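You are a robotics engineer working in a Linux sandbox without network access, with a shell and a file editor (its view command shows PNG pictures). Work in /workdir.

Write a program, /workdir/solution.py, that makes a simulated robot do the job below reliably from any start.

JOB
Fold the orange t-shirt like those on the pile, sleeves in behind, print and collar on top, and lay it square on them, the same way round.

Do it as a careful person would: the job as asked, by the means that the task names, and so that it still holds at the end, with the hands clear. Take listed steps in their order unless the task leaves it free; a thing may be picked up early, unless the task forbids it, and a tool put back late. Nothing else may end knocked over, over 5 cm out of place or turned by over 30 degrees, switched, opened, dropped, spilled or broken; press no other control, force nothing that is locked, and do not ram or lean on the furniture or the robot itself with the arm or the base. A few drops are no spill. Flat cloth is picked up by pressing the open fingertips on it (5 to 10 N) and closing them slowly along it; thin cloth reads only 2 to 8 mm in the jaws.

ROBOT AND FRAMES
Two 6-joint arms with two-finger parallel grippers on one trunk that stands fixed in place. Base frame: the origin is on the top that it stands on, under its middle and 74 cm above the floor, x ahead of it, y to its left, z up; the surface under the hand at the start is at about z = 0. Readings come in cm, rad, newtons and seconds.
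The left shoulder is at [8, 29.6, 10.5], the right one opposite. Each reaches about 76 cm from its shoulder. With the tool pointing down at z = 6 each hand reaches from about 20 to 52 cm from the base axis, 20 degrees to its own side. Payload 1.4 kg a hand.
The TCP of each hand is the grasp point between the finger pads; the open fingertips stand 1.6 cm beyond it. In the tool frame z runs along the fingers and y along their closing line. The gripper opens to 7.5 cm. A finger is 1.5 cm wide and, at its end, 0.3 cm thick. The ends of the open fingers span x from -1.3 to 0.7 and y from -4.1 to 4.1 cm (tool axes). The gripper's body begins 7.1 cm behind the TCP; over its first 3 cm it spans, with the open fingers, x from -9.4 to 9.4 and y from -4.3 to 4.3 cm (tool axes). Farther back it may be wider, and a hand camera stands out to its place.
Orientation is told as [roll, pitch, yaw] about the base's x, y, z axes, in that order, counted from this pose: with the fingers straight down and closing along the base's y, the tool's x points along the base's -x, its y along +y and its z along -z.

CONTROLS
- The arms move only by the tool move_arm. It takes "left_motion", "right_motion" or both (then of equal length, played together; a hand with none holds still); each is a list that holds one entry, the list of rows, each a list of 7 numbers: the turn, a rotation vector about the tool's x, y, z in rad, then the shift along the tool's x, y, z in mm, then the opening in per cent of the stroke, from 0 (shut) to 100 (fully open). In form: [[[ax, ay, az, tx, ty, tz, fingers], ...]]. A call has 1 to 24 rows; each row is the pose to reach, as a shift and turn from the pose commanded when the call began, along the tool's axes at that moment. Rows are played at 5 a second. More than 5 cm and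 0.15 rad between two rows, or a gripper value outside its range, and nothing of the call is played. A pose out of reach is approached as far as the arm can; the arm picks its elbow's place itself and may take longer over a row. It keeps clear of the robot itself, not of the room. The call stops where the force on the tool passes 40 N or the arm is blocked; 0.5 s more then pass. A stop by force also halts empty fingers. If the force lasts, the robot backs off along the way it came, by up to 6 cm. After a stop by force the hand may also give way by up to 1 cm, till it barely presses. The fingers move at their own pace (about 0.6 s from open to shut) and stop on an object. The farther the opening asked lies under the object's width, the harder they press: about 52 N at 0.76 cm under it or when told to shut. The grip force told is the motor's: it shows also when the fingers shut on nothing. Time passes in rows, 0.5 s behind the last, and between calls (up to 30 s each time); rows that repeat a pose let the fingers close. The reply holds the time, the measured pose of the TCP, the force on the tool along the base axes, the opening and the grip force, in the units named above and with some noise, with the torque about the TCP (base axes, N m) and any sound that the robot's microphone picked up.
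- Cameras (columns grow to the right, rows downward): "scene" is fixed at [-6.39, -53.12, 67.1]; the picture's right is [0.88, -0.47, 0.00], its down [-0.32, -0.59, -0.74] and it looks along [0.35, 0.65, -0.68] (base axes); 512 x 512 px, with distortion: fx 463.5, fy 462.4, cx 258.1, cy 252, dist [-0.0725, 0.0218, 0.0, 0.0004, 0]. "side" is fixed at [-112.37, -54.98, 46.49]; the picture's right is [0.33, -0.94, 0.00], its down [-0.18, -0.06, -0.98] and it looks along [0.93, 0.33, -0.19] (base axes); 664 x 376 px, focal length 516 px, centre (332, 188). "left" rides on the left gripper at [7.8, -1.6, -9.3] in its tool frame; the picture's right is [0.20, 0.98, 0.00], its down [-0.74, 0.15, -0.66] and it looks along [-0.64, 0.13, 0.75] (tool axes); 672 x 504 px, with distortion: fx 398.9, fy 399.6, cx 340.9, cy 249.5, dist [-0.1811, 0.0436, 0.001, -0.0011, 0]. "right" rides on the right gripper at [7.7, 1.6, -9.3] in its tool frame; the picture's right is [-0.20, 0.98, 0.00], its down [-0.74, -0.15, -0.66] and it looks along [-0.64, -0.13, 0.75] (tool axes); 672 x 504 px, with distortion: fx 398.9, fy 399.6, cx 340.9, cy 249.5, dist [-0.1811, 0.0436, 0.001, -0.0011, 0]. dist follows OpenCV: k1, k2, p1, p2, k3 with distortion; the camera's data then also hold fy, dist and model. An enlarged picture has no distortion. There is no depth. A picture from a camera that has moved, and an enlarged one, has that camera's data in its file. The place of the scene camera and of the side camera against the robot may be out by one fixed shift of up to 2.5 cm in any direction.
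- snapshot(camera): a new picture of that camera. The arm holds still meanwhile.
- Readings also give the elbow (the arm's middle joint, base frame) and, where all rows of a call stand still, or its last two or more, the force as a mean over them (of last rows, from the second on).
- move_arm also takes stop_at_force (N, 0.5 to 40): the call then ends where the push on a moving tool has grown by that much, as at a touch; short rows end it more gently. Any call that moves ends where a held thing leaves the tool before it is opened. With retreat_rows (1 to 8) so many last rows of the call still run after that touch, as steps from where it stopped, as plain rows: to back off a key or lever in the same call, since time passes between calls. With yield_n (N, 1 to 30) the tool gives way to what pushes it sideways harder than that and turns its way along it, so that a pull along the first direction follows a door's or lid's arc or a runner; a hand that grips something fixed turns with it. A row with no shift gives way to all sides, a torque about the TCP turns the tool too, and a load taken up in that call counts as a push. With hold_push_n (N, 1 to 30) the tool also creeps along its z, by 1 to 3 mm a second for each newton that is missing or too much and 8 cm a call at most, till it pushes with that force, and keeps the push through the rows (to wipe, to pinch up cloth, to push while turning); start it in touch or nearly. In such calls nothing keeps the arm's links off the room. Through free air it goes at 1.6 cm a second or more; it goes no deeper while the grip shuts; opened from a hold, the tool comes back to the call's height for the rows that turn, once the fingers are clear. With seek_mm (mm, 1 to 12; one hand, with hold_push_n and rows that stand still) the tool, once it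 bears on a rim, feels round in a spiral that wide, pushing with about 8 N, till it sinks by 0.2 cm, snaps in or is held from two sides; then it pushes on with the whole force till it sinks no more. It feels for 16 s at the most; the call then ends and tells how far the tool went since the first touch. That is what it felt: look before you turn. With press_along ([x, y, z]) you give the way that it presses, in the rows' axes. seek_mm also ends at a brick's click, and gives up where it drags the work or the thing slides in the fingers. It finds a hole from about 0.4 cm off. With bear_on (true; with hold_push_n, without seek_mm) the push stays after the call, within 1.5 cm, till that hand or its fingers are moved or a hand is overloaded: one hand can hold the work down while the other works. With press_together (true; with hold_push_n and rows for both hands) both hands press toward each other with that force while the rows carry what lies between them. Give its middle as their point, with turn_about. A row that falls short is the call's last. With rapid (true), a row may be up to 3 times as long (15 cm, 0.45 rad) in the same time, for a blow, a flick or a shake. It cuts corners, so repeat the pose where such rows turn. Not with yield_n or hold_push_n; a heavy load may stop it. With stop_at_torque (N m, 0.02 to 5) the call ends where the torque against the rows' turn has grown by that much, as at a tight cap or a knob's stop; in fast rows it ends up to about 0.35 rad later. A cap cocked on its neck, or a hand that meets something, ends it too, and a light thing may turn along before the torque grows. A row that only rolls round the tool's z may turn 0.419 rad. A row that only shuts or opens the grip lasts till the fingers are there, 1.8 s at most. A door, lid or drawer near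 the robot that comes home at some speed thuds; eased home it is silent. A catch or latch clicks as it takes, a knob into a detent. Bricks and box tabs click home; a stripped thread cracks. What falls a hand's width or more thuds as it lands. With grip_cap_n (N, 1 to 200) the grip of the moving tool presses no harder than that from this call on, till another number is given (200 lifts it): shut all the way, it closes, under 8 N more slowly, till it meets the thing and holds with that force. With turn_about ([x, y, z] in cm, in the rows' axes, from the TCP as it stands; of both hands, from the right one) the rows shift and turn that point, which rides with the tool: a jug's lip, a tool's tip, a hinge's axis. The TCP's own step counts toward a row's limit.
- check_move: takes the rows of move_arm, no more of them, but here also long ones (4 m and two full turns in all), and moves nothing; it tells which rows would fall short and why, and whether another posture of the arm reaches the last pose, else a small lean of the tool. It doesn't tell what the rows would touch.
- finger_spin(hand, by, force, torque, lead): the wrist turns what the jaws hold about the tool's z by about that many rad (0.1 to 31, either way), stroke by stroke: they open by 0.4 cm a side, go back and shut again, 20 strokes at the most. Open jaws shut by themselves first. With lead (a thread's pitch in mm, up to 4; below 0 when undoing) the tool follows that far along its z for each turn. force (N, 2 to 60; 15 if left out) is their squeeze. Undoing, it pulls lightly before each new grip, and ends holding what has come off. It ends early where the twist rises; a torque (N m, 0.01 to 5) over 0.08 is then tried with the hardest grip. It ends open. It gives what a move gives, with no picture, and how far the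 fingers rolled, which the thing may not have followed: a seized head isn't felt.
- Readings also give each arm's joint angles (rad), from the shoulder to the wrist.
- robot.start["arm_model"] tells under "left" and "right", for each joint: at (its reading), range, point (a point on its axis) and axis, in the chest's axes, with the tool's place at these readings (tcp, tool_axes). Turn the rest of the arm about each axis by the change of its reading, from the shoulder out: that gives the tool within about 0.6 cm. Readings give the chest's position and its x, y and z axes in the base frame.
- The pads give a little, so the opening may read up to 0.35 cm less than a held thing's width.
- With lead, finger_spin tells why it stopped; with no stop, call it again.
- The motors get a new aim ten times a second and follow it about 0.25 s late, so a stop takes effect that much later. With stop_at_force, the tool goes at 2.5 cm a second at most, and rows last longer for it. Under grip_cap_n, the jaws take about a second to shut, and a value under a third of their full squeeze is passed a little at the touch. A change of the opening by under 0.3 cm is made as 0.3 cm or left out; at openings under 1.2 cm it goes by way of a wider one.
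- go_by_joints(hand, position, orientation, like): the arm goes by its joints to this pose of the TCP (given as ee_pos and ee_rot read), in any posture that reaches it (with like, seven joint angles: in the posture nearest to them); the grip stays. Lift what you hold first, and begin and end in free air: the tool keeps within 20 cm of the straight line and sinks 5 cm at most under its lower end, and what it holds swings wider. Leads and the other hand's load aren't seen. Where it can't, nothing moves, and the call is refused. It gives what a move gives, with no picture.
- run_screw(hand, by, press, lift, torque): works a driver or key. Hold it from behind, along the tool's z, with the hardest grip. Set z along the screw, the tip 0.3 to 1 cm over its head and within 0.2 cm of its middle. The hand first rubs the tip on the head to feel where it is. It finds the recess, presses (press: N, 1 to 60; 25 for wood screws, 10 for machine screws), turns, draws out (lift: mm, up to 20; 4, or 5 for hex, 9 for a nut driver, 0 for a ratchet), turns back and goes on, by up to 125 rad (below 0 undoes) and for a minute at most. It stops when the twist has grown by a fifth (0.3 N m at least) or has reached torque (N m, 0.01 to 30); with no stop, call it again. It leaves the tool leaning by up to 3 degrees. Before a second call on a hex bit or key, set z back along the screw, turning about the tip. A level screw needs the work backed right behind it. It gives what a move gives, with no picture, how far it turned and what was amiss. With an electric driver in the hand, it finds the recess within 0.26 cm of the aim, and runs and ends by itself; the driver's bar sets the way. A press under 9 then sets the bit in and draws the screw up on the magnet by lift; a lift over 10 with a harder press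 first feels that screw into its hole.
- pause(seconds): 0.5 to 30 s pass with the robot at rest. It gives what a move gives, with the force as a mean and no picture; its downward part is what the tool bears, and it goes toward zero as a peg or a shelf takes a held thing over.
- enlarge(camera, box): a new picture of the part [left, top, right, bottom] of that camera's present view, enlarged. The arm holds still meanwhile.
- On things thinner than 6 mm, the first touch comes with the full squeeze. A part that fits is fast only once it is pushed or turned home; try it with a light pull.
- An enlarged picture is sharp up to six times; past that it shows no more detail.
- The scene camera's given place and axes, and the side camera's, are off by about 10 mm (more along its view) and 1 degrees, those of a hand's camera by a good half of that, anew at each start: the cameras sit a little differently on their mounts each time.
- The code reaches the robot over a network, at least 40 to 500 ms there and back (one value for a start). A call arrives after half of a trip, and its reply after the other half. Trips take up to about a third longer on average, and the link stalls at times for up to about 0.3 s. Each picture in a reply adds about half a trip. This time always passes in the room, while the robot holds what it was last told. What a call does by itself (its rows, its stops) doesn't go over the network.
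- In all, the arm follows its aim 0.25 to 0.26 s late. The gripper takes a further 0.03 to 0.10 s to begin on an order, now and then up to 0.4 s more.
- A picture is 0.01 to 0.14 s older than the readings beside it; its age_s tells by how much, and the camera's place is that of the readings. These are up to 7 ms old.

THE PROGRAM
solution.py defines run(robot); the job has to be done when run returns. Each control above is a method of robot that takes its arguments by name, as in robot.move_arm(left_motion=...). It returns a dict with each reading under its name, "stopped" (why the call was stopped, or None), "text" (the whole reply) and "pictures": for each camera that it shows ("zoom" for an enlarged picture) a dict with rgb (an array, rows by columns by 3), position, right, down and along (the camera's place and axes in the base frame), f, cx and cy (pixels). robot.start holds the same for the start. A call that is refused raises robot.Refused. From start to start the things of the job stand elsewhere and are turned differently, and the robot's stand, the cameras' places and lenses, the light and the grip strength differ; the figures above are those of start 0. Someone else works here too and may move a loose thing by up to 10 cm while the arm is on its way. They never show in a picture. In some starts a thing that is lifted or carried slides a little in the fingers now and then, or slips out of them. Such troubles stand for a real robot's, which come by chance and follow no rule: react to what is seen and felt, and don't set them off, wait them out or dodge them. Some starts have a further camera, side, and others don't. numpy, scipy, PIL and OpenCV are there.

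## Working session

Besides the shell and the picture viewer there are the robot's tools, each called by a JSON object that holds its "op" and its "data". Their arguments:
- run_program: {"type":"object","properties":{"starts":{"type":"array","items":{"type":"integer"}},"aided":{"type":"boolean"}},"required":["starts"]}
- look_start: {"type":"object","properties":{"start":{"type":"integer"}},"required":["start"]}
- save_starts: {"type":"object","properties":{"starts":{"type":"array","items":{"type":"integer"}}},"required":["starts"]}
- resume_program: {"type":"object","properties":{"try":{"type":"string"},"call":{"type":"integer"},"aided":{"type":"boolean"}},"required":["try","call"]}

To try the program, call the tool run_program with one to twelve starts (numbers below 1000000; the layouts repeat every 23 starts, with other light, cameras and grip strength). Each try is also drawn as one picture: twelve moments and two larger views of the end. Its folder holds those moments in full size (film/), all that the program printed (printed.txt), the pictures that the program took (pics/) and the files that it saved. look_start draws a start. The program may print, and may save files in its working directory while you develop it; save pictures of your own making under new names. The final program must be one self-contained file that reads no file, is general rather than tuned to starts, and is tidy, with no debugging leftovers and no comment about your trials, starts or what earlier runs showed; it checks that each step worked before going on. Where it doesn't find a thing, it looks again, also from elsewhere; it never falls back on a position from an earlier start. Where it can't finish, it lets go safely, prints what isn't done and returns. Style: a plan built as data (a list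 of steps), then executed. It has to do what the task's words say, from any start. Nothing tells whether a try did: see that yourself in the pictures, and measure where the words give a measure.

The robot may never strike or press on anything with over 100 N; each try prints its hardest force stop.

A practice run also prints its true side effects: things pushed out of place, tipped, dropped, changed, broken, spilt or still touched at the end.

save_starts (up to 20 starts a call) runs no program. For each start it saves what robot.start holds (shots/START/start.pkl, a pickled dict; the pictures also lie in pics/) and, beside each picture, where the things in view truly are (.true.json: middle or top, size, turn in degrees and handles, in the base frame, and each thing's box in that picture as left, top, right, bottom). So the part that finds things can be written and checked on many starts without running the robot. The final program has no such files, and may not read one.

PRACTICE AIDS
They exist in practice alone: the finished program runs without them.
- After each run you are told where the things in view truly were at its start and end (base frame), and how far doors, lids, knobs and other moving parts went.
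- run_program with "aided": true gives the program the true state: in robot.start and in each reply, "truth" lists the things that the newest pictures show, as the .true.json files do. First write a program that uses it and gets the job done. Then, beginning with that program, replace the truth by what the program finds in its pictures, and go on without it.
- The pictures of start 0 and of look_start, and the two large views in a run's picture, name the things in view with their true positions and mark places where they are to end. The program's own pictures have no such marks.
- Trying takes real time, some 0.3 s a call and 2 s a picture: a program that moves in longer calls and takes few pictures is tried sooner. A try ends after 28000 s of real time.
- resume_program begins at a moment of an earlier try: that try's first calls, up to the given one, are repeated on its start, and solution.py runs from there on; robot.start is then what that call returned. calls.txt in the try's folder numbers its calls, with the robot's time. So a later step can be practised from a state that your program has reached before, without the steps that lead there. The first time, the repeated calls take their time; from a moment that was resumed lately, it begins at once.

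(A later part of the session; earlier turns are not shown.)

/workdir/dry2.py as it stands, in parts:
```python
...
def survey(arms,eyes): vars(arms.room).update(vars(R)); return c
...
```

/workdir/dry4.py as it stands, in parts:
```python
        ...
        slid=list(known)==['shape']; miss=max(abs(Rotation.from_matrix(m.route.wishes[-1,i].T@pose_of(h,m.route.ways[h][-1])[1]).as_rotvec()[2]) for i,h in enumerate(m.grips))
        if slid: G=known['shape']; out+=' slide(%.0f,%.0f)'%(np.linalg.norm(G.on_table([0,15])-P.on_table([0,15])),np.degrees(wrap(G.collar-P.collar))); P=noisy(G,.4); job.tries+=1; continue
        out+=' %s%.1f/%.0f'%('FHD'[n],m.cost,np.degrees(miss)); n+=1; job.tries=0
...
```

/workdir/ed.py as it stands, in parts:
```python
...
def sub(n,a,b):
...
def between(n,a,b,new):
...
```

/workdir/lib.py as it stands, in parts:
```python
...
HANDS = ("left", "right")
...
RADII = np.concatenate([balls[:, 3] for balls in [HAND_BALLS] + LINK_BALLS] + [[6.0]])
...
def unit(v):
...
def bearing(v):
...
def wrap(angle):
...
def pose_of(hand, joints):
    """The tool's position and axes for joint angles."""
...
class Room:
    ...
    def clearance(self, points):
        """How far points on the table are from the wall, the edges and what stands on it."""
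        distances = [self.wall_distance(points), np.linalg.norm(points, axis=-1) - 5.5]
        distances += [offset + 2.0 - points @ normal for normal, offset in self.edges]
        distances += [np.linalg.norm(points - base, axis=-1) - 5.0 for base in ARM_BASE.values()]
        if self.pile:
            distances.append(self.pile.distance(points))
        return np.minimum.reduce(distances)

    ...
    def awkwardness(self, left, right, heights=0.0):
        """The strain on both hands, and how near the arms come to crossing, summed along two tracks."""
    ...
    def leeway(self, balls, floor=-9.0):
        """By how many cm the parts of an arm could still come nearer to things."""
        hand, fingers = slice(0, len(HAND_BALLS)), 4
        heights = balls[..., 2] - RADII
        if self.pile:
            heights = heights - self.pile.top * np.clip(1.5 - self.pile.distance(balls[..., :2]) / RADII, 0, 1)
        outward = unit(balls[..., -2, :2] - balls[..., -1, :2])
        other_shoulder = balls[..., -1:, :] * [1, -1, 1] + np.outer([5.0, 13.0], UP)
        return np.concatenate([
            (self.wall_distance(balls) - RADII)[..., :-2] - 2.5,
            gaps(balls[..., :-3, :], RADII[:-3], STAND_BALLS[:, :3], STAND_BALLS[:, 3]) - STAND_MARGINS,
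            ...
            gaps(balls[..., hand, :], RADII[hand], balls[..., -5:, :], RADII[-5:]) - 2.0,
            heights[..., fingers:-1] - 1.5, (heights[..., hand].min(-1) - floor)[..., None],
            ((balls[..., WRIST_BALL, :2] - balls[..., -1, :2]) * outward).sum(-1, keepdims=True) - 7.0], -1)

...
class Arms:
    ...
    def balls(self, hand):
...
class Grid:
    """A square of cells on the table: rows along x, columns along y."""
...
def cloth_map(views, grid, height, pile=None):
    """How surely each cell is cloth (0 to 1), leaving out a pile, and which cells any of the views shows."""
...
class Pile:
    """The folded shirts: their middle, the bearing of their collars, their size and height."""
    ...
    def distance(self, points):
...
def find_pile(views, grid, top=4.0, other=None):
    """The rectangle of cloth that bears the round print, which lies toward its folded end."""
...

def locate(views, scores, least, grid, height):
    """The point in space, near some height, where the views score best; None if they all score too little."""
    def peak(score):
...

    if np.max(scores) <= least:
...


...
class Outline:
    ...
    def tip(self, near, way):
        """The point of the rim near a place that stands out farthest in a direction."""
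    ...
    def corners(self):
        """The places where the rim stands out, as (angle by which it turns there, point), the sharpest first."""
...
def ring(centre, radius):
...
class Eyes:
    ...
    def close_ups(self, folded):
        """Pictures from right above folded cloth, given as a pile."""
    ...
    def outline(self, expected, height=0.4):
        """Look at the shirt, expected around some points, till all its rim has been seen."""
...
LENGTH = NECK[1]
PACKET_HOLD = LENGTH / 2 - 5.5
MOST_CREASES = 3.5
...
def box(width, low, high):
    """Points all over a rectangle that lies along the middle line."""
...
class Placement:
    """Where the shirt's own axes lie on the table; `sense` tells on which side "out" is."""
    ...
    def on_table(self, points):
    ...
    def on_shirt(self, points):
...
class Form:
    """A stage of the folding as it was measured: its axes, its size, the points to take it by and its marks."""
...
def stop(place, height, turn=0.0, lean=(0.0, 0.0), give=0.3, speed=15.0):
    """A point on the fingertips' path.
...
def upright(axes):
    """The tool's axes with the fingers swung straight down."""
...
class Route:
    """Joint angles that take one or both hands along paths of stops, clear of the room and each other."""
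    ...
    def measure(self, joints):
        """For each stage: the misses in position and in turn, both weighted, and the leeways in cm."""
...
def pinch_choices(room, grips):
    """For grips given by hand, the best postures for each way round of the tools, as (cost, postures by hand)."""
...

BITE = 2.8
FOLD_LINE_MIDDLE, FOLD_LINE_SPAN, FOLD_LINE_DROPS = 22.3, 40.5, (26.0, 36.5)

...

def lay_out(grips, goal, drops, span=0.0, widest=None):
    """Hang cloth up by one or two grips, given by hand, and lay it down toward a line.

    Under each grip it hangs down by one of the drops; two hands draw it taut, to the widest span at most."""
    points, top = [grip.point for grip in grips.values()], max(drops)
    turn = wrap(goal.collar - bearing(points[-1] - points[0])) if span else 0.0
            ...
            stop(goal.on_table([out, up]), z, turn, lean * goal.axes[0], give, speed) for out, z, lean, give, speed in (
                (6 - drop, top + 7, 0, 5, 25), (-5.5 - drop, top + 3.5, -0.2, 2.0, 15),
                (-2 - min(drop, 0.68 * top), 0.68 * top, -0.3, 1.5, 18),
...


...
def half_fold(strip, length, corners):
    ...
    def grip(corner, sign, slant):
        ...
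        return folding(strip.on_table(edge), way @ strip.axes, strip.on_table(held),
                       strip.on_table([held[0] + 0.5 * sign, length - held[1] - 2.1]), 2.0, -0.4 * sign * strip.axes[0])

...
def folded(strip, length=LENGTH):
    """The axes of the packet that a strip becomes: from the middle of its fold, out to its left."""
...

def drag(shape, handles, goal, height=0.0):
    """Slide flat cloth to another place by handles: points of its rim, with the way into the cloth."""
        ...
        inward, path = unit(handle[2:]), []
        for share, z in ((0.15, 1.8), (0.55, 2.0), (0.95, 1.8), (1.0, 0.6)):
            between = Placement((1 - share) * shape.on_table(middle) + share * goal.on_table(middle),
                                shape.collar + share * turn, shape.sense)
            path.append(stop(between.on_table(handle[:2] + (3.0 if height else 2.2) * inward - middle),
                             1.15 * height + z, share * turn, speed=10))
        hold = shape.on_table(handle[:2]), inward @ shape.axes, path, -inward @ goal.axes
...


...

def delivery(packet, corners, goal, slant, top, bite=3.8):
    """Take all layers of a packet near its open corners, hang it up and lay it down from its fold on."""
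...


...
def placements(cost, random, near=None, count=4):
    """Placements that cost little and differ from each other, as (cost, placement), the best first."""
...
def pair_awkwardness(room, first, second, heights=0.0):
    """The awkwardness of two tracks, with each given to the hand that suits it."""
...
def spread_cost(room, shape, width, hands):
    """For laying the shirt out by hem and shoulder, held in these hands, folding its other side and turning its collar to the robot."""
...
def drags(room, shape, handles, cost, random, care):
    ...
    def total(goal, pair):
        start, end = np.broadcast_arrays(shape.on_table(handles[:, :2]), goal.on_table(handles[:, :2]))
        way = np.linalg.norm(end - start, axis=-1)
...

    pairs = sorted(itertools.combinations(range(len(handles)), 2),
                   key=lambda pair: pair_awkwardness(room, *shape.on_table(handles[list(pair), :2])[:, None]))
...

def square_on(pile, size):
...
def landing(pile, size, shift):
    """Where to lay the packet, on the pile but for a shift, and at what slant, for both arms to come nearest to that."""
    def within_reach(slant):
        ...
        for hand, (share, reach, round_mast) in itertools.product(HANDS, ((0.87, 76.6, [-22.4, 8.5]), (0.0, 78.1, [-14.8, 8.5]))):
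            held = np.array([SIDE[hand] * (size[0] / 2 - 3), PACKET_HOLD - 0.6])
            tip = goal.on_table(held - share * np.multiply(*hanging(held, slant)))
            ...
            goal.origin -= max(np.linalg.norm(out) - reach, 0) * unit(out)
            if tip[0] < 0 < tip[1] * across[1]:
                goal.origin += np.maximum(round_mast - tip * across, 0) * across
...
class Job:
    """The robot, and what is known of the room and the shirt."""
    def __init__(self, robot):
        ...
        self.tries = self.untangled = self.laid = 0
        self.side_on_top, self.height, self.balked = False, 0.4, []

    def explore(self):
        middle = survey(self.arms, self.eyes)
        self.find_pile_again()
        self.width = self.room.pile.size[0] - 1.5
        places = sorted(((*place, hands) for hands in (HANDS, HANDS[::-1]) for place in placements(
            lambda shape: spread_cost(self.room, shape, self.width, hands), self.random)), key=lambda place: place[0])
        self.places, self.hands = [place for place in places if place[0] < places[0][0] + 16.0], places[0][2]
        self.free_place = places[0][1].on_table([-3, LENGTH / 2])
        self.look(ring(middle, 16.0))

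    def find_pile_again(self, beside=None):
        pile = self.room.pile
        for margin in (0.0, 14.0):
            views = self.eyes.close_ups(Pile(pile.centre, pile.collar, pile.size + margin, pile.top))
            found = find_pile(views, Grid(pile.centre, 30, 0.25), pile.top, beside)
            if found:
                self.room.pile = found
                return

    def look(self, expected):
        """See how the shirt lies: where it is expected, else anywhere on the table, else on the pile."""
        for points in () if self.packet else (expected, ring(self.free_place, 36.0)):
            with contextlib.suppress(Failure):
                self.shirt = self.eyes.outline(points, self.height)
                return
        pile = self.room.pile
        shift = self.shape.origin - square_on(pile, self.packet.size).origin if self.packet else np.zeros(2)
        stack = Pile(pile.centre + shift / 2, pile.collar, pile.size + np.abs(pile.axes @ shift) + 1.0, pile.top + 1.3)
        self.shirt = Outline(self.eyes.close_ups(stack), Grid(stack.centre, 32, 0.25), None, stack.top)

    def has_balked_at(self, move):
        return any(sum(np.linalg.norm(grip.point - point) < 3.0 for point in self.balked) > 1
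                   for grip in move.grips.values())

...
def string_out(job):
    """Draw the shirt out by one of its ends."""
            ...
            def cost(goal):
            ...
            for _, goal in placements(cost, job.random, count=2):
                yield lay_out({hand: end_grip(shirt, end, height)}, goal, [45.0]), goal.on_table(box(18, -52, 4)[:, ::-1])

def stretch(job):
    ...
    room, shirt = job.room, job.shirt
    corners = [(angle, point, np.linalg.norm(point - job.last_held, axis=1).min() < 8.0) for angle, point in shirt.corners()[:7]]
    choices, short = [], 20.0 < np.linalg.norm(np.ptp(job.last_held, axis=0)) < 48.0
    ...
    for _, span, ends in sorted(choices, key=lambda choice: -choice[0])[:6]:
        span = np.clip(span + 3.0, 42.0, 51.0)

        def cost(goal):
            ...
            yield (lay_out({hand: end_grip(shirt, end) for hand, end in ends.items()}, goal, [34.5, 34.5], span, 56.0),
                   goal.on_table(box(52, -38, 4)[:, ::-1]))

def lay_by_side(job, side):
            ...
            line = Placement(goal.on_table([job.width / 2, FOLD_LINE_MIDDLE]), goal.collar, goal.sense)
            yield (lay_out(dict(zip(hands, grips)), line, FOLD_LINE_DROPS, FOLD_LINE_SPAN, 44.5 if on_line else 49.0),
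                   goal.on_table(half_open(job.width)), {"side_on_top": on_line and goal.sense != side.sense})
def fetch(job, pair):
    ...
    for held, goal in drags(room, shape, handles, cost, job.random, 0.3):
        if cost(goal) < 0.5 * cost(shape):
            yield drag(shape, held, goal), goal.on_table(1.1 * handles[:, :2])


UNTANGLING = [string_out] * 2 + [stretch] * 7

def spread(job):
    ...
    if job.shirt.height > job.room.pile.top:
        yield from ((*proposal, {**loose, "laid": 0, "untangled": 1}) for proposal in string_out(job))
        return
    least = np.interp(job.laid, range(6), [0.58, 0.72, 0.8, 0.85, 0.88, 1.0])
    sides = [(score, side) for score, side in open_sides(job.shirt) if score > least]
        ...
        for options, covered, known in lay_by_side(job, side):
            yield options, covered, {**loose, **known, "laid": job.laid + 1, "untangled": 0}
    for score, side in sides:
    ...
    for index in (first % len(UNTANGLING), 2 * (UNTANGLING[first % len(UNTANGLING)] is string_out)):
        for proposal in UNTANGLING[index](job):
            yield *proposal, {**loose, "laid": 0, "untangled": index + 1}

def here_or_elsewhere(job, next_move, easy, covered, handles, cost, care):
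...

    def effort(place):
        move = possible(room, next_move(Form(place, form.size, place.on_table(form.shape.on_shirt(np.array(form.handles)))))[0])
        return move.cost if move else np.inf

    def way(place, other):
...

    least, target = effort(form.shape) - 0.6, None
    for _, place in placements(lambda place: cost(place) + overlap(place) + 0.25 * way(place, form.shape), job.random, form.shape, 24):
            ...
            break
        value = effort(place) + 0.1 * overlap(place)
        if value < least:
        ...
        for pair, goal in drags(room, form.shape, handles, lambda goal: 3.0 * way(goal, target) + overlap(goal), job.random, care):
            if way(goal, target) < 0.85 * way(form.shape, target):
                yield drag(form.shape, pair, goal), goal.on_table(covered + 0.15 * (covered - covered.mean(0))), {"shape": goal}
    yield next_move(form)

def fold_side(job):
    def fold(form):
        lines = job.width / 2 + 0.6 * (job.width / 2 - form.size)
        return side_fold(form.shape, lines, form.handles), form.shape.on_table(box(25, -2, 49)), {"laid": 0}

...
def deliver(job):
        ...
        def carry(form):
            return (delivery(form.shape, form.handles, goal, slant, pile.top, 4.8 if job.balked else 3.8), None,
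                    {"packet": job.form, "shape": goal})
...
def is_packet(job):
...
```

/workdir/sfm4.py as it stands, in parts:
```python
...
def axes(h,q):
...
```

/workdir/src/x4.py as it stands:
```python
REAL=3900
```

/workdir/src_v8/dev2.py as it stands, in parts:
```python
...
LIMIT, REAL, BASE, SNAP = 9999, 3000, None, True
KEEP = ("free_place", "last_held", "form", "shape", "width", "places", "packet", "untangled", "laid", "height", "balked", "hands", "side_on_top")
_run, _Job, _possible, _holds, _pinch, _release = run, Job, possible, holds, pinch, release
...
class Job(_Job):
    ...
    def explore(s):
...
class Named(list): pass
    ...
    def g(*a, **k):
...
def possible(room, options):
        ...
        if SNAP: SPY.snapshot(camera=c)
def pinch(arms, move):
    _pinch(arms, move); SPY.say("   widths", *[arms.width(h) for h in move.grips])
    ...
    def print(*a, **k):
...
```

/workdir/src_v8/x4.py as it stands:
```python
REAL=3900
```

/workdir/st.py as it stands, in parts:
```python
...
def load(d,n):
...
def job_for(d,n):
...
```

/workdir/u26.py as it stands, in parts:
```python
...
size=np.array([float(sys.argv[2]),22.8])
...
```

```bash
cd /workdir && export OMP_NUM_THREADS=1
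cat > e51.py <<'E'
from ed import *
# fingers against the pile
sub('p2','''        heights = balls[..., 2] - RADII
        if self.pile:
            heights = heights - self.pile.top * np.clip(1.5 - self.pile.distance(balls[..., :2]) / RADII, 0, 1)
''','''        heights, beside = balls[..., 2] - RADII, self.pile.distance(balls[..., :2]) if self.pile else 99.0
        top = self.pile.top if self.pile else 0.0
        off_pile = np.maximum(beside - RADII - 1.5, heights - top + 1.5)
        heights = heights - top * np.clip(1.5 - beside / RADII, 0, 1)
''')
sub('p2','''            heights[..., fingers:-1] - 1.5, (heights[..., hand].min(-1) - floor)[..., None],
''','''            heights[..., fingers:-1] - 1.5, (heights[..., hand].min(-1) - floor)[..., None], off_pile[..., :fingers],
''')
sub('p2',"distances.append(self.pile.distance(points))","distances.append(self.pile.distance(points) - 1.0)")
# slides
sub('p8','''def drag(shape, handles, goal, height=0.0):''','''def part_way(shape, goal, pivot, share):
    """The placement at some share of the way to another, for which a point of the shirt goes straight."""
    collar = shape.collar + share * wrap(goal.collar - shape.collar)
    place = (1 - share) * shape.on_table(pivot) + share * goal.on_table(pivot)
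    return Placement(Placement(place, collar, shape.sense).on_table(-pivot), collar, shape.sense)


def drag(shape, handles, goal, height=0.0):''')
sub('p8','''            between = Placement((1 - share) * shape.on_table(middle) + share * goal.on_table(middle),
                                shape.collar + share * turn, shape.sense)
            path.append(stop(between.on_table(handle[:2] + (3.0 if height else 2.2) * inward - middle),
''','''            path.append(stop(part_way(shape, goal, middle, share).on_table(handle[:2] + (3.0 if height else 2.2) * inward),
''')
sub('p8',"((0.15, 1.8), (0.55, 2.0), (0.95, 1.8), (1.0, 0.6))","((0.15, 1.8), (0.4, 2.0), (0.7, 2.0), (0.95, 1.8), (1.0, 0.6))")
between('p9','''        start, end = np.broadcast_arrays(shape''','''    pairs = sorted(''','''        stages = [part_way(shape, goal, handles[list(pair), :2].mean(0), share).on_table(handles[:, :2])
                  for share in (0.0, 0.33, 0.67, 1.0)]
        start, end = stages[0], stages[-1]
        way = np.linalg.norm(end - start, axis=-1)
        pulled = np.maximum(*(((end - start) * unit((start + end)[..., [index], :] - start - end + 1e-9)).sum(-1)
                              for index in pair))
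        pushed = np.delete(np.maximum(0.85 * way - pulled, 0), pair, -1)
        tracks = (np.stack([stage[..., index, :] for stage in stages], -2) for index in pair)
        return (cost(goal) + pair_awkwardness(room, *tracks, [0, 1, 1, 1]) + care * (pushed ** 2).sum(-1)
                + 0.1 * way.max(-1))

''')
sub('pa','''            if way(goal, target) < 0.85 * way(form.shape, target):
                yield drag(form.shape, pair, goal), goal.on_table(covered + 0.15 * (covered - covered.mean(0))), {"shape": goal}
''','''            slide = drag(form.shape, pair, goal)
            if way(goal, target) < 0.85 * way(form.shape, target) and effort(room, slide) < SMOOTH_SLIDE:
                yield slide, goal.on_table(covered + 0.15 * (covered - covered.mean(0))), {"shape": goal}
''')
sub('pa','''    def effort(place):
        move = possible(room, next_move(Form(place, form.size, place.on_table(form.shape.on_shirt(np.array(form.handles)))))[0])
        return move.cost if move else np.inf
''','''    def effort_at(place):
        return effort(room, next_move(Form(place, form.size, place.on_table(form.shape.on_shirt(np.array(form.handles)))))[0])
''')
sub('pa',"effort(form.shape) - 0.6","effort_at(form.shape) - 0.6")
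sub('pa',"value = effort(place) +","value = effort_at(place) +")
sub('pa','''        if cost(goal) < 0.5 * cost(shape):
''','''        if cost(goal) < 0.5 * cost(shape) and effort(room, drag(shape, held, goal)) < 2 * SMOOTH_SLIDE:
''')
sub('p7','''def pinch(arms, move):''','''def effort(room, options):
    move = possible(room, options)
    return move.cost if move else np.inf


def pinch(arms, move):''')
sub('p8',"BITE = 2.8\n","BITE, SMOOTH_SLIDE = 2.8, 2.2\n")
# lays
sub('p8',"def lay_out(grips, goal, drops, span=0.0, widest=None):","def lay_out(grips, goal, drops, span=0.0, widest=None, trail=0.0):")
sub('p8',"two hands draw it taut, to the widest span at most.","two hands draw it taut, to the widest span at most.\n    Its lower end trails some way over the table.")
sub('p8',"(-5.5 - drop, top + 3.5, -0.2, 2.0, 15)","(-5.5 - drop, top + 3.5 - trail, -0.2, 2.0, 15)")
sub('pa',"44.5 if on_line else 49.0)","44.5 if on_line else 49.0, 6.0)")
sub('p8',"length - held[1] - 2.1]","length - held[1] - 3.4]")
sub('p6',"PACKET_HOLD = LENGTH / 2 - 5.5","PACKET_HOLD = LENGTH / 2 - 5.7")
sub('pa',"4.8 if job.balked else 3.8","5.0 if job.balked else 4.5")
sub('p8',"top, bite=3.8)","top, bite=4.5)")
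between('pa','''    corners = [(angle, point, np.linalg''','''        span = np.clip(span + 3.0''','''    corners = [(min(angle, 1.3), point, np.linalg.norm(point - job.last_held, axis=1) < 8.0)
               for angle, point in shirt.corners()[:7]]
    choices = []
    for first, second in itertools.permutations(corners, 2):
        ends, span, kept = dict(zip(job.hands, (first[1], second[1]))), np.linalg.norm(first[1] - second[1]), first[2] | second[2]
        stale = (first[2].any() and second[2].any()) or (job.untangled > 3 and (kept & job.kept).any())
        if span > 22 and room.awkwardness(ends["left"][None], ends["right"][None]) < 40:
            choices.append((span + 4.0 * (first[0] + second[0]) + 3.0 * second[2].any() - 19.0 * stale
                            + job.random.normal(), span, ends, kept))
    for _, span, ends, kept in sorted(choices, key=lambda choice: -choice[0])[:6]:
''')
sub('pa','''                   goal.on_table(box(52, -38, 4)[:, ::-1]))''','''                   goal.on_table(box(52, -38, 4)[:, ::-1]), {"kept": kept})''')
sub('pa',"goal, [45.0]), goal.on_table(box(18, -52, 4)[:, ::-1])","goal, [45.0]), goal.on_table(box(18, -52, 4)[:, ::-1]), {}")
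sub('pa',"[stretch] * 7","[stretch] * 4")
sub('pa','''((*proposal, {**loose, "laid": 0, "untangled": 1}) for proposal in string_out(job))''','''((*proposal[:2], {**loose, "laid": 0, "untangled": 1}) for proposal in string_out(job))''')
sub('pa',"np.interp(job.laid, range(6), [0.58, 0.72, 0.8, 0.85, 0.88, 1.0])","np.interp(job.laid, [0, 1, 2, 3, 7, 8], [0.58, 0.63, 0.7, 0.75, 0.8, 1.0])")
sub('pa','''"laid": job.laid + 1, "untangled": 0}''','''"laid": job.laid + 1, "untangled": max(job.untangled, 3), "kept": False}''')
sub('pa','''        for proposal in UNTANGLING[index](job):
            yield *proposal, {**loose, "laid": 0, "untangled": index + 1}''','''        for options, covered, known in UNTANGLING[index](job):
            yield options, covered, {**loose, **known, "laid": 0, "untangled": index + 1}''')
sub('pa','''self.side_on_top, self.height, self.balked = False, 0.4, []''','''self.side_on_top, self.kept, self.height, self.balked = False, False, 0.4, []''')
sub('pa','''form.shape.on_table(box(25, -2, 49)), {"laid": 0}''','''form.shape.on_table(box(25, -2, 49)), {"laid": 0, "untangled": 0}''')
E
python3 e51.py && ./build.sh src/dev2.py src/x4.py && sed -i "s/out+=' slide(%.0f,%.0f)'%(/out+=' slide%.1f(%.0f,%.0f)'%(m.cost,/" dry4.py && (python3 dry4.py 1 0 1 2 3 4 5 6 7 8 9 10 > /tmp/a.txt & python3 dry4.py 1 11 12 13 14 15 16 17 18 19 20 21 22 > /tmp/b.txt; wait; cat /tmp/a.txt /tmp/b.txt)
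```

```text
L0 F0.2/2 slide0.6(28,-78) H2.9/9 D2.2/2 short 0.0 cpu13
L1 F0.3/2 slide1.4(24,-74) H3.0/12 slide0.6(2,-18) D1.7/12 short 2.5 cpu18
L2 F0.2/5 slide0.2(12,26) H2.0/2 D1.5/8 short 2.6 cpu10
L3 F1.4/2 slide1.6(16,116) H1.7/5 slide0.6(6,20) D2.2/3 short 0.0 cpu17
L4 F0.2/6 slide0.4(10,-31) H1.4/5 D1.5/4 short 0.0 cpu11
L5 F0.9/25 slide0.7(12,-79) slide0.7(12,-47) H2.6/25 D1.9/2 short 0.0 cpu7
L6 F0.4/3 slide1.2(21,-112) H2.0/18 slide0.6(2,10) D2.0/6 short 0.0 cpu10
L7 F0.2/3 slide0.6(28,-80) H1.9/12 D2.2/2 short 0.0 cpu12
L8 F0.2/3 slide0.5(27,-75) H2.0/13 D2.3/3 short 0.0 cpu8
L9 F0.2/3 slide0.6(27,-77) H2.0/18 D2.6/13 short 1.5 cpu16
L10 F0.2/2 H1.9/6 slide1.3(13,-41) D0.5/1 short 0.0 cpu6
L11 F0.5/20 slide0.8(10,81) slide0.6(10,61) H2.3/23 slide0.6(2,4) D1.6/1 short 0.0 cpu15
L12 F0.2/2 slide1.8(24,-80) H2.9/16 slide0.6(2,-13) D1.6/8 short 4.3 cpu19
L13 F0.1/1 slide0.2(22,-62) H1.9/14 D1.0/1 short 0.0 cpu11
L14 F0.6/8 slide0.8(24,-98) H3.7/14 D2.8/4 short 0.0 cpu9
L15 F0.2/5 slide0.2(12,30) H1.5/5 D0.9/1 short 0.0 cpu10
L16 F0.5/7 slide1.0(23,-103) H3.3/21 D2.0/7 short 0.0 cpu6
L17 F0.6/2 slide1.1(22,-109) H2.2/24 D2.8/5 short 0.0 cpu6
L18 F0.3/4 slide2.0(12,-126) H2.0/20 slide0.6(1,6) D2.6/6 short 0.0 cpu8
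L19 F0.3/5 slide0.3(10,-46) H2.0/10 D0.9/0 short 0.0 cpu7
L20 F0.2/2 slide0.6(26,-73) H1.8/15 D2.3/3 short 0.4 cpu7
L21 F0.2/2 slide0.1(11,-41) H2.0/16 slide0.9(10,-48) slide0.4(1,-11) D1.2/6 short 1.1 cpu21
L22 F0.6/20 slide1.3(12,-102) slide1.1(6,-45) H2.6/30 slide0.5(3,7) D1.7/4 short 0.0 cpu14
```

```bash
cd /workdir && export OMP_NUM_THREADS=1 && python3 - <<'E'
from ed import *
sub('p9',"(size[0] / 2 - 3), PACKET_HOLD - 0.6]","(size[0] / 2 - 3.6), PACKET_HOLD - 0.7]")
E
./build.sh src/dev2.py src/x4.py; (python3 u28.py 1 > /tmp/a.txt; python3 u28.py 21 >> /tmp/a.txt) & python3 u28.py 12; wait; cat /tmp/a.txt; python3 u26.py 12 21 v | cut -c1-190
```

```text
12 | [] | 14 | [ 0.8  0.8 -0.   2.5  2.6] | -35 p4.8@-7 l-1.0(-7, 33) h-0.7(-6, 28) | -39 p13.8@-7 l-6.6(-7, 33) h-6.7(-6, 33)
1 | [] | 16 | [0.8 0.7 0.3 0.7 2. ]
21 | [] | 16 | [ 0.6  0.5 -0.2  0.3  0.6]
pile [-19.  -15.2] -33.0 [20.5 22. ] 4.1 walls [(-45, 49), (135, 22)]
slant 0.0 [-28.  -13.1]
P [22.5 13.6] -26 0.0
  0.5 True rc 0.9 pos 3.0 9 lee -0.1 [18, 38] (25, 258) half -0.8
0 [39.4 13.1  6.8] m[-0.  0.  0.] z[-0.1 -0.2] j[-0.4 -0.3  0.3] [33.4  0.8  6.8] m[-0.  0.  0.] z[0.2 0.1] j[ 1.  -0.1 -1.7] 3.4 92 3.4
1 [37.1 14.3 10.7] m[0. 0. 0.] z[-0.1 -0.3] j[-0.3 -0.3  0.3] [31.1  1.9 10.7] m[0. 0. 0.] z[0.3 0.2] j[ 1.1 -0.2 -1.6] 3.4 92 3.4
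2 [34.8 15.3 14.5] m[ 0.1 -0.1  0. ] z[-0.  -0.3] j[-0.3 -0.3  0.3] [28.8  2.9 14.5] m[ 0. -0.  0.] z[0.3 0.2] j[ 1.2 -0.2 -1.6] 3.0 102 3.4
3 [33.2 15.7 18.3] m[-0.  -0.4 -0. ] z[ 0.1 -0.3] j[-0.3 -0.3  0.3] [27.1  3.4 18.3] m[-0.1 -0.3 -0. ] z[0.4 0.2] j[ 1.3 -0.3 -1.5] 2.3 102 2.6
4 [31.3 15.3 22. ] m[-0.4 -1.5 -0.1] z[ 0.2 -0.4] j[-0.4 -0.3  0.2] [25.   3.1 22. ] m[-0.7 -1.4 -0.1] z[0.5 0.3] j[ 1.3 -0.4 -1.5] 2.1 102 2.2
5 [27.7 12.8 22.6] m[ 0.2 -1.1 -0. ] z[ 0.2 -0.4] j[-0.5 -0.2  0. ] [21.3  0.6 22.6] m[-0.1 -0.9 -0. ] z[0.5 0.2] j[ 1.5 -0.4 -1.4] 2.0 102 2.1
6 [24.4 10.  23.1] m[ 1.2 -0.9  0. ] z[ 0.2 -0.4] j[-0.7 -0.2 -0.2] [17.8 -2.  23.1] m[ 0.8 -0.7 -0. ] z[0.4 0.2] j[ 1.6 -0.5 -1.3] 1.9 102 1.9
7 [23.9  7.7 23.6] m[ 4.8 -0.2 -0. ] z[ 0.2 -0.3] j[-0.8 -0.  -0.6] [15.7 -3.4 23.5] m[ 3.1  0.9 -0.1] z[0.5 0.2] j[ 1.7 -0.5 -1.3] 1.6 102 1.7
8 [29.6  0.7 23. ] m[14.8 -4.2 -1.1] z[ 0.4 -0.1] j[-0.9  0.2 -1.4] [16.   2.1 24.5] m[7.7 9.3 0.4] z[0.7 0.2] j[ 1.8 -0.7 -1.7] 0.5 221 0.3
9 [27.8 -2.1 23.4] m[17.2 -4.1 -1.3] z[ 0.4 -0.2] j[-1.   0.2 -1.5] [14.6  1.6 24.9] m[10.6 11.7  0.3] z[0.6 0.2] j[ 1.8 -0.7 -1.7] 0.5 140 0.6
10 [13.2 -0.7 25.1] m[ 6.8  0.3 -0.1] z[ 0.1 -0.4] j[-1.2 -0.1 -0.9] [ 1.1 -7.1 25. ] m[ 1.5  5.9 -0.2] z[0.  0.5] j[ 2.1 -0.3 -0.9] 1.4 207 -0.8
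11 [ 5.2 -1.8 25.1] m[ 3.2  1.6 -0.1] z[-0.2 -0.4] j[-1.4 -0.2 -0.8] [ -4.4 -11.7  25. ] m[ 0.4  3.7 -0.2] z[-0.2  0.5] j[ 2.4 -0.2 -0.5] 1.5 207 1.5
12 [ 0.6 -3.8 25.1] m[ 3.   2.  -0.1] z[-0.3 -0.4] j[-1.4 -0.4 -0.8] [ -8.2 -14.3  25. ] m[ 1.   3.4 -0.2] z[-0.3  0.4] j[ 2.5 -0.2 -0.3] 1.6 207 1.6
13 [-2.1 -6.2 25.3] m[4.7 2.  0.1] z[-0.5 -0.3] j[-1.4 -0.6 -0.8] [-11.4 -16.3  25.1] m[ 2.2  3.9 -0. ] z[-0.3  0.4] j[ 2.7 -0.2 -0.2] 1.0 33 1.4
14 [ -5.1 -10.3  25.1] m[ 6.1  0.4 -0.1] z[-0.7 -0.2] j[-1.4 -0.8 -1.1] [-15.5 -19.3  25. ] m[ 2.5  3.3 -0.2] z[-0.4  0.3] j[ 2.8 -0.2 -0. ] 0.9 33 0.1
15 [-11.4 -11.2  24.9] m[ 4.3  1.8 -0.2] z[-0.8 -0.1] j[-1.6 -1.  -1.4] [-20.  -21.9  25. ] m[ 2.4  3.1 -0.2] z[-0.4  0.2] j[ 2.9 -0.1  0.1] 1.0 33 0.4
16 [-18.9 -10.   24.2] m[ 1.   0.2 -0.5] z[-0.8  0.1] j[-1.8 -1.  -1.6] [-26.1 -21.6  24.4] m[ 0.9  0.3 -0.3] z[-0.5  0.2] j[ 2.9 -0.1  0.1] 0.9 33 0.6
17 [-21.7  -8.5  24.1] m[ 2.6 -1.2 -0.1] z[-0.8  0.1] j[-1.8 -1.  -1.6] [-30.1 -19.3  24. ] m[ 1.6 -0.5 -0.1] z[-0.5  0.3] j[ 2.9 -0.2  0.1] 0.6 38 0.8
18 [-21.6  -8.8  20.3] m[ 0.6 -0.2  0.2] z[-0.8  0.1] j[-1.8 -0.9 -1.5] [-29.3 -20.2  20.2] m[ 0.4 -0.   0.1] z[-0.4  0.2] j[ 2.9 -0.1  0.2] -0.1 38 0.2
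19 [-19.1 -10.6  17.7] m[ 0.2 -0.   0. ] z[-0.7 -0. ] j[-1.8 -0.7 -1.3] [-26.7 -22.1  17.7] m[ 0.1  0.  -0. ] z[-0.3  0.2] j[ 2.9 -0.1  0.2] 0.7 38 0.3
20 [-16.4 -12.4  15.1] m[ 0.   0.  -0.1] z[-0.6 -0.1] j[-1.8 -0.5 -1.3] [-23.9 -23.9  15.2] m[ 0.  0. -0.] z[-0.2  0.1] j[ 2.9 -0.   0.3] 1.3 38 1.0
21 [-14.2 -13.8  12.6] m[ 0.  0. -0.] z[-0.5 -0.2] j[-1.8 -0.4 -1.2] [-21.7 -25.3  12.6] m[ 0.  0. -0.] z[-0.2  0. ] j[ 2.9 -0.   0.4] 1.3 37 1.3
22 [-12.1 -15.2  10.1] m[0. 0. 0.] z[-0.4 -0.3] j[-1.8 -0.3 -1.1] [-19.6 -26.7  10.1] m[0.  0.1 0. ] z[-0.1 -0. ] j[2.9 0.  0.4] 1.3 37 1.3
23 [-10.  -16.5   7.1] m[-0.   0.1  0. ] z[-0.3 -0.3] j[-1.8 -0.2 -1.1] [-17.4 -28.    7.1] m[0.  0.1 0. ] z[-0.  -0.1] j[2.9 0.1 0.5] 0.9 53 1.2
24 [-10.2 -16.3   5.4] m[0.  0.1 0.1] z[-0.3 -0.3] j[-1.7 -0.2 -1.1] [-17.6 -27.9   5.4] m[0.  0.1 0.1] z[-0.  -0.1] j[2.9 0.1 0.5] 0.9 38 0.9
```

```bash
cd /workdir && export OMP_NUM_THREADS=1 && cat > u35.py <<'E'
from st import *
import sys,lib
Job.find_pile_again=lambda *a:None
for a in sys.argv[1:]:
    d,n=a.split(':'); job=job_for('042_start'+d,int(n)); job.tries=0; job.form=is_packet(job); room=job.room; pile=room.pile; f=job.form
    print(a,f.shape.origin,np.degrees(f.shape.collar),f.size,pile.centre,np.degrees(pile.collar),[(round(np.degrees(bearing(n))),o) for n,o in room.walls+room.edges])
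    for options,cov,known in deliver(job):
        m=possible(room,options); print('  ',list(known),m and m.cost,(known['shape'].origin-square_on(pile,f.size).origin)@pile.axes.T)
        if m: break
        for cost,post in sorted(pinch_choices(room,options[0]),key=lambda c:c[0]):
            r=Route(room,{h:g.path for h,g in options[0].items()},{h:w[3]+(w[1]-w[2])/2 for h,w in post.items()},{h:upright(pose_of(h,w[3])[1]) for h,w in post.items()})
            J=np.stack([r.ways[h] for h in r.hands],1); pos,_,lee=r.measure(J)
            first=np.array([post[h][3]+(post[h][1]-post[h][2])/2 for h in r.hands]); half=r.measure(J-np.diff(J,axis=0,prepend=first[None])/2)[2]
            print('     %.1f p%.1f@%d l%.1f%s h%.1f%s'%(cost,np.abs(pos).max(),np.abs(pos).max(1).argmax()-len(J),lee.min(),(int(lee.min(1).argmin()-len(J)),int(lee.min(0).argmin())),half.min(),(int(half.min(1).argmin()-len(J)),int(half.min(0).argmin()))))
E
python3 u35.py 426:8 426:17 426:24
```

```text
426:8 [33.5  3.1] 377.94307959475924 [22.3 22.7] [-19.6 -14.8] -33.5 [(-44, np.float64(48.5)), (44, np.float64(61.5)), (134, np.float64(23.5)), (-136, np.float64(59.0))]
   ['packet', 'shape'] None [0. 0.]
     6.6 p5.2@-7 l-1.4(-7, 33) h-1.1(-6, 33)
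   ['packet', 'shape'] None [-1.4  0.6]
     5.9 p13.2@-7 l0.1(-8, 33) h0.1(-7, 33)
   ['packet', 'shape'] None [-2.8  1.1]
     5.6 p30.9@-24 l-2.5(-6, 33) h-6.5(-5, 33)
426:17 [35.1 10.5] 348.3561404809525 [22.6 22.7] [-19.2 -15.2] -34.49999999999999 [(-44, np.float64(48.5)), (44, np.float64(61.5)), (134, np.float64(23.5)), (-136, np.float64(59.0))]
   ['packet', 'shape'] None [0. 0.]
     6.7 p9.2@-9 l-7.1(-7, 33) h-7.6(-6, 33)
   ['packet', 'shape'] None [-1.4  0.5]
     6.3 p5.8@-7 l-1.4(-7, 33) h-1.7(-3, 56)
   ['packet', 'shape'] None [-2.8  1. ]
     6.0 p3.9@-7 l-3.8(-7, 34) h-3.9(-5, 33)
426:24 [36.  7.] 7.894455461899749 [22.  22.5] [-19.3 -15.3] -33.5 [(-44, np.float64(48.5)), (44, np.float64(61.5)), (134, np.float64(23.5)), (-136, np.float64(59.0))]
   ['shape'] 0.4228187266700548 [-50.3  39.3]
```

```bash
cd /workdir && export OMP_NUM_THREADS=1 && python3 - <<'E'
from ed import *
sub('p9',"if tip[0] < 0 < tip[1] * across[1]:","if tip[0] < 0 < pile.centre[1] * across[1]:")
E
./build.sh src/dev2.py src/x4.py; python3 u35.py 426:8 426:17 426:24 415:10 415:12; python3 - <<'E'
from st import *
job=job_for('042_start426',8); p=job.room.pile
for w in (20.5,22.5):
    s=np.array([w,22.7]); g,sl=landing(p,s,np.zeros(2)); print((g.origin-square_on(p,s).origin)@p.axes.T,sl)
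E
cat dry2.py | head -70
```

```text
426:8 [33.5  3.1] 377.94307959475924 [22.3 22.7] [-19.6 -14.8] -33.5 [(-44, np.float64(48.5)), (44, np.float64(61.5)), (134, np.float64(23.5)), (-136, np.float64(59.0))]
   ['shape'] 0.6977208559206276 [-48.2  36.3]
426:17 [35.1 10.5] 348.3561404809525 [22.6 22.7] [-19.2 -15.2] -34.49999999999999 [(-44, np.float64(48.5)), (44, np.float64(61.5)), (134, np.float64(23.5)), (-136, np.float64(59.0))]
   ['shape'] 0.4704905555498997 [-53.2  37.8]
426:24 [36.  7.] 7.894455461899749 [22.  22.5] [-19.3 -15.3] -33.5 [(-44, np.float64(48.5)), (44, np.float64(61.5)), (134, np.float64(23.5)), (-136, np.float64(59.0))]
   ['shape'] 0.4228187266700548 [-50.3  39.3]
415:10 [36.6  6.7] 14.685839385324734 [22.5 23.1] [-19.3 -19.8] -17.00000000000001 [(-41, np.float64(49.5)), (47, np.float64(60.5)), (138, np.float64(25.5)), (-133, np.float64(59.0))]
   ['shape'] 0.5201917658342848 [-46.3  50.7]
415:12 [30.3 15.5] -16.693954147694402 [21.5 22.4] [-19.6 -19.8] -16.499999999999993 [(-41, np.float64(49.5)), (47, np.float64(60.5)), (138, np.float64(25.5)), (-133, np.float64(59.0))]
   ['packet', 'shape'] 1.5121032649953772 [0.7 2.5]
[2.9 3.3] 0.0
[3.9 3.3] 0.0
# whole-program dry run with a kinematic robot and scripted shapes:  dry2.py layout seed
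import os,sys; os.makedirs('/tmp/dry/%s'%sys.argv[1],exist_ok=True); os.chdir('/tmp/dry/%s'%sys.argv[1]); os.system('rm -f *')
import fake,solution as S,numpy as np,pickle,time,rooms
from solution import Placement,heading,PATTERN,inside
k=int(sys.argv[1]); rng=np.random.default_rng(int(sys.argv[2])); rb=fake.Fake(k); R=rooms.room_of(k); W=19.0
def cached(n,place):
    o=pickle.load(open('/workdir/cache/009_start%s.pkl'%n,'rb')); return place(o['rim'][::5])
c=np.array(rb.start['truth'][0]['centre'][:2]); st={'poly':cached('2_look0',lambda r:r-r.mean(0)+c),'gear':None,'P':None}
def noisy(P,s=1.0):
    c=P.on_table([0,15]); a=P.collar+s*0.05*rng.normal(); return Placement(c+s*1.2*rng.normal(size=2)-15*heading(a),a,P.sense)
def cm(views,grid,h,pile=None):
    m=inside(st['poly'],grid.points)
    if h>4: m|=R.pile.distance(grid.points)<0
    if st['gear'] is not None: m&=np.linalg.norm(grid.points-st['gear'],axis=-1)>4
    return 1.0*m,np.ones(m.shape,bool)
S.cloth_map=cm; S.find_marks=lambda v,sh,h:S.at_height(st['P'].on_table([[0,7.5],[0,21.5]]),h) if st.get('sh') is PACK else None; S.crease_area=lambda *a:0; S.find_pile=lambda *a:None
S.Outline.rim_at=lambda s,h:np.array([s.rim]*len(h))
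def survey(arms,eyes): vars(arms.room).update(vars(R)); return c
S.survey=survey
STRIP=np.clip(PATTERN,[-W/2,-9],[W/2,99]); PACK=S.CORNERS*[W+1.5,22.8]; last={}
for n in "lay_out side_fold half_fold drag delivery".split():
    def g(*a,f=getattr(S,n),n=n): o=f(*a); [setattr(q,'last',(n,a)) for G in o for q in G.values()]; o.name=n+'/'+sys._getframe(1).f_code.co_name; return o
    setattr(S,n,g)
perform=S.perform
def perf(arms,move):
    res=perform(arms,move); n,a=next(iter(move.grips.values())).last; gear=None; P=st['P']; sh=st.get('sh')
    if n=='lay_out':
        P=noisy(a[1]); f=rng.choice([-1,1])
        if len(a[0])==1: sh=cached('2_look1',lambda r:(r-r.mean(0))[:,::-1]-[24,0])
        elif a[2] is S.FOLD_LINE_DROPS: P=Placement(P.on_table([-W/2,-22.3]),P.collar,P.sense); sh=np.minimum(PATTERN,[W/2,99]); st['up']=not st.get('up',rng.random()<.5); gear=[-3,25] if st['up'] else None
        elif rng.random()<0.6: sh=(PATTERN-[5,18])@np.array([[.641,.767],[-.767,.641]])*[1,f]; sh=sh[sh[:,0]<1]
        else: sh=np.minimum(PATTERN[:,::-1]-[36,0],[1,99])
    if n=='side_fold': sh=STRIP
    if n=='half_fold': P=noisy(S.folded(P),.7); sh=PACK
    if n=='drag': sh=a[0].on_shirt(st['poly']) if a[0].collar==0 else sh; P=noisy(a[2],.4)
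    if n=='delivery': P=noisy(a[2],1.5)
    if sh is PACK: gear=[0,7.5]
    st.update(P=P,sh=sh,poly=P.on_table(sh),gear=None if gear is None else P.on_table(gear)); return res
S.perform=perf
S.MOST_MOVES=18; t=time.time(); S.run(rb); print(open('brief.txt').read() if len(sys.argv)>3 else 'L%d '%k+' '.join(l.split()[1].split('/')[l.split()[1].startswith('lay_out')]+':'+l.split('after ')[1].split()[0] if l.startswith('  >') else l.strip() for l in open('brief.txt') if not l.startswith(('LOOK','   ok','   wid','   pile','SURV','   TRUE','   span','   sides'))),round(time.time()-t))
```

```bash
cd /workdir && export OMP_NUM_THREADS=1 && cat > u36.py <<'E'
from st import *
import sys
for d in sorted(glob.glob('runs/042_start*'))[::1]:
    d=os.path.basename(d); out=[]
    for n in range(1,36,3):
        if not os.path.exists('runs/%s/state%02d.pkl'%(d,n)): break
        o,s=load(d,n); pile=Pile(*o['pile'])
        if s.height>2: continue
        grid=Grid(pile.centre,20,0.5); cloth,seen=cloth_map(s.views,grid,pile.top-1.0); dist=pile.distance(grid.points)
        inner=seen&(np.abs(dist+2.0)<0.5); far=np.linalg.norm(grid.points[:,:,None]-s.rim[::12],axis=-1).min(-1)>5; outer=seen&(np.abs(dist-3.0)<0.5)&far
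        out.append('%d/%d,%d'%((cloth[inner]<.5).sum()/4,inner.sum()/4,(cloth[outer]>.5).sum()/4))
    print(d[9:],*out)
E
python3 u36.py; cat u29.py; for r in 035 036 037 038; do python3 u29.py $r 2>&1 | tail -13 | cut -c1-150; done
```

```text
415 0/32,0 0/0,0 0/0,0 0/0,0
416 3/71,15 0/0,0 3/71,13 0/0,0 0/0,0 0/0,0
417 0/67,0 0/32,0 0/26,0 0/11,0 0/70,0 0/70,0 0/50,0 0/70,0 0/25,0 0/64,0 0/34,0 0/70,0
418 0/16,12 0/39,11 0/0,2 0/23,13 0/0,2 0/0,0
419 1/67,0 1/67,0 0/67,0 13/66,0 52/67,0 49/63,23 22/34,26 41/67,25 52/67,23 53/67,24 53/67,23
420 0/69,0 0/68,0 0/50,0 1/69,0 0/68,0 0/68,0 0/52,0 0/48,0 0/69,0 4/61,0
423 1/30,4 0/52,0 0/46,0 0/69,0 1/35,4 0/57,0 0/69,0 1/35,3 0/57,0 0/48,0 0/56,0
424 0/29,2 0/55,0 0/30,3 0/28,6 0/5,0 0/22,7 0/3,0 0/1,0 0/1,0
426 0/3,0 0/0,0 0/0,0 0/23,0 0/0,0 0/0,0 0/2,0 0/0,0 0/24,0 0/4,0
431 5/67,0 1/36,0 1/63,0 3/36,0 3/67,0 4/66,0 5/67,0 5/67,0 4/67,1 3/67,0 4/39,0 0/15,0
432 0/22,0 0/66,0 0/46,0 0/20,0 0/40,0 0/53,3 0/60,0 0/7,0 0/70,0 0/47,0 0/70,0 0/0,0
435 0/35,0 0/0,0 0/0,0 0/7,0 0/0,0 0/7,0 0/3,0 0/0,0 0/0,0 0/0,0 0/35,0
import pickle,sys,glob,numpy as np
for d in sorted(glob.glob('runs/%s_start*'%sys.argv[1])):
    f=open(d+'/log.pkl','rb'); n=-1; last=None; out=[]; look=''
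    while True:
        try: name,k,r,tag=pickle.load(f)
        except EOFError: break
        n+=1
        if tag.startswith('look'): look=tag
        P=[t for t in r.get('truth') or [] if 'yaw' in t and t['centre'][2]>2]
        if P:
            v=np.array([*P[0]['centre'][:2],P[0]['yaw']/5])
            if last is None or np.abs(v-last).max()>0.35: out.append('#%d(prev %s) %s %s %.0f'%(n,seen if last is not None else '',look,v[:2],5*v[2])); last=v
            seen=n
    if len(out)>1: print(d,*out,sep='\n   ')
runs/037_start79
   #0(prev )  [ 29.3 -27.9] -109
   #240(prev 239) look8 [ 29.2 -27.3] -106
   #258(prev 257) look9 [ 29.3 -27.5] -104
   #275(prev 274) look10 [ 29.5 -27.6] -102
runs/037_start91
   #0(prev )  [ 39.1 -35.3] -43
   #213(prev 212) look13 [ 39.3 -35.6] -45
   #230(prev 229) look14 [ 39.9 -37.2] -53
runs/038_start103
   #0(prev )  [ 46.7 -26.1] -59
   #309(prev 308) look13 [ 46.4 -26.5] -54
```

```bash
cd /workdir && export OMP_NUM_THREADS=1 && python3 - <<'E'
from ed import *
sub('p5','''def locate(views''','''def has_moved(pile, views):
    """Whether the views show bare table where the pile's border was."""
    grid = Grid(pile.centre, 17, 0.5)
    cloth, seen = cloth_map(views, grid, pile.top - 1.0)
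    return (seen & (cloth < 0.5) & (np.abs(pile.distance(grid.points) + 2.0) < 0.5)).sum() * grid.cell ** 2 > 9.0


def locate(views''')
between('pa','''    def explore(self):''','''        pile = self.room.pile
        shift =''','''    def explore(self):
        middle = survey(self.arms, self.eyes)
        self.choose_places()
        self.look(ring(middle, 16.0))

    def choose_places(self):
        """Measure the pile, and find the places beside it where the shirt can be spread and folded."""
        self.find_pile_again()
        self.width = self.width or self.room.pile.size[0] - 1.5
        places = sorted(((*place, hands) for hands in (HANDS, HANDS[::-1]) for place in placements(
            lambda shape: spread_cost(self.room, shape, self.width, hands), self.random)), key=lambda place: place[0])
        self.places, self.hands = [place for place in places if place[0] < places[0][0] + 16.0], places[0][2]
        self.free_place = places[0][1].on_table([-3, LENGTH / 2])

    def find_pile_again(self, beside=None):
        pile = self.room.pile
        for margin in (0.0, 14.0):
            views = self.eyes.close_ups(Pile(pile.centre, pile.collar, pile.size + margin, pile.top))
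            found = find_pile(views, Grid(pile.centre, 30, 0.25), pile.top, beside)
            if found and (not self.width or np.abs(found.size - pile.size).max() < 1.0):
                self.room.pile = found
                return

    def look(self, expected):
        """See how the shirt lies: where it is expected, else anywhere on the table, else on the pile."""
        for points in () if self.packet else (expected, ring(self.free_place, 36.0)):
            with contextlib.suppress(Failure):
                self.shirt = self.eyes.outline(points, self.height)
                if has_moved(self.room.pile, self.shirt.views):
                    self.choose_places()
                    self.shirt = self.eyes.outline(points, self.height)
                return
''')
sub('dev2','"side_on_top")','"side_on_top", "kept")')
E
./build.sh src/dev2.py src/x4.py; (python3 dry2.py 5 1 > /tmp/a.txt 2>&1; python3 dry2.py 12 2 >> /tmp/a.txt 2>&1) & (python3 dry2.py 17 3; python3 dry2.py 10 4) 2>&1 | sed 's/turn.miss.lean//g; s/packet \[[^a-z]*fill [^a-z]*beyond[^a-z]*\(crease ...\)\?//g; s/stack [^a-z]*seen corners[^a-z]*marks[^a-z!]*//g' ; wait; cat /tmp/a.txt | sed 's/turn.miss.lean//g; s/packet \[[^a-z]*fill [^a-z]*beyond[^a-z]*\(crease ...\)\?//g; s/stack [^a-z]*seen corners[^a-z]*marks[^a-z!]*//g'
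```

```text
L17 string_out:4 string_out:0 stretch:0 lay_by_side:4 lay_by_side:4 side_fold:1  -24/19/4 -9/-2/4 drag:5  123/7/8 123/1/20 half_fold:1  -87/16/20 87/8/24  drag:3  18/-1/20 18/6/0  delivery:1  60/-7/37 60/-1/8 drag:0  7/1/13 !! The shirt is folded and lies square on the pile. 97
L10 string_out:0 string_out:0 stretch:0 lay_by_side:0 lay_by_side:0 lay_by_side:0 side_fold:1  -24/-1/12 71/5/8 half_fold:1  -87/-10/0 87/4/28  drag:3  -40/-7/12 -40/-1/8  delivery:1  -47/-0/7 -47/0/14 drag:0  7/0/5 !! The shirt is folded and lies square on the pile. 94
L5 string_out:4 string_out:0 stretch:0 lay_by_side:1 lay_by_side:0 lay_by_side:0 side_fold:1  -24/5/0 71/8/20 drag:26  -94/-7/8 -94/-6/0 half_fold:1  -87/-24/16 87/23/36  drag:3  5/-3/4 5/0/16  delivery:1  13/-1/37 13/-0/14 drag:0  -1/-0/5 !! The shirt is folded and lies square on the pile. 123
L12 string_out:0 string_out:0 stretch:0 lay_by_side:4 lay_by_side:4 side_fold:1  86/8/12 9/4/0 drag:3  71/1/12 71/-15/32 half_fold:1  24/-2/28 -24/-4/20  drag:5  -6/-0/16 -6/2/4  delivery:1  -6/-2/17 -6/8/11 drag:0  -3/-0/5 !! The shirt is folded and lies square on the pile. 100
```

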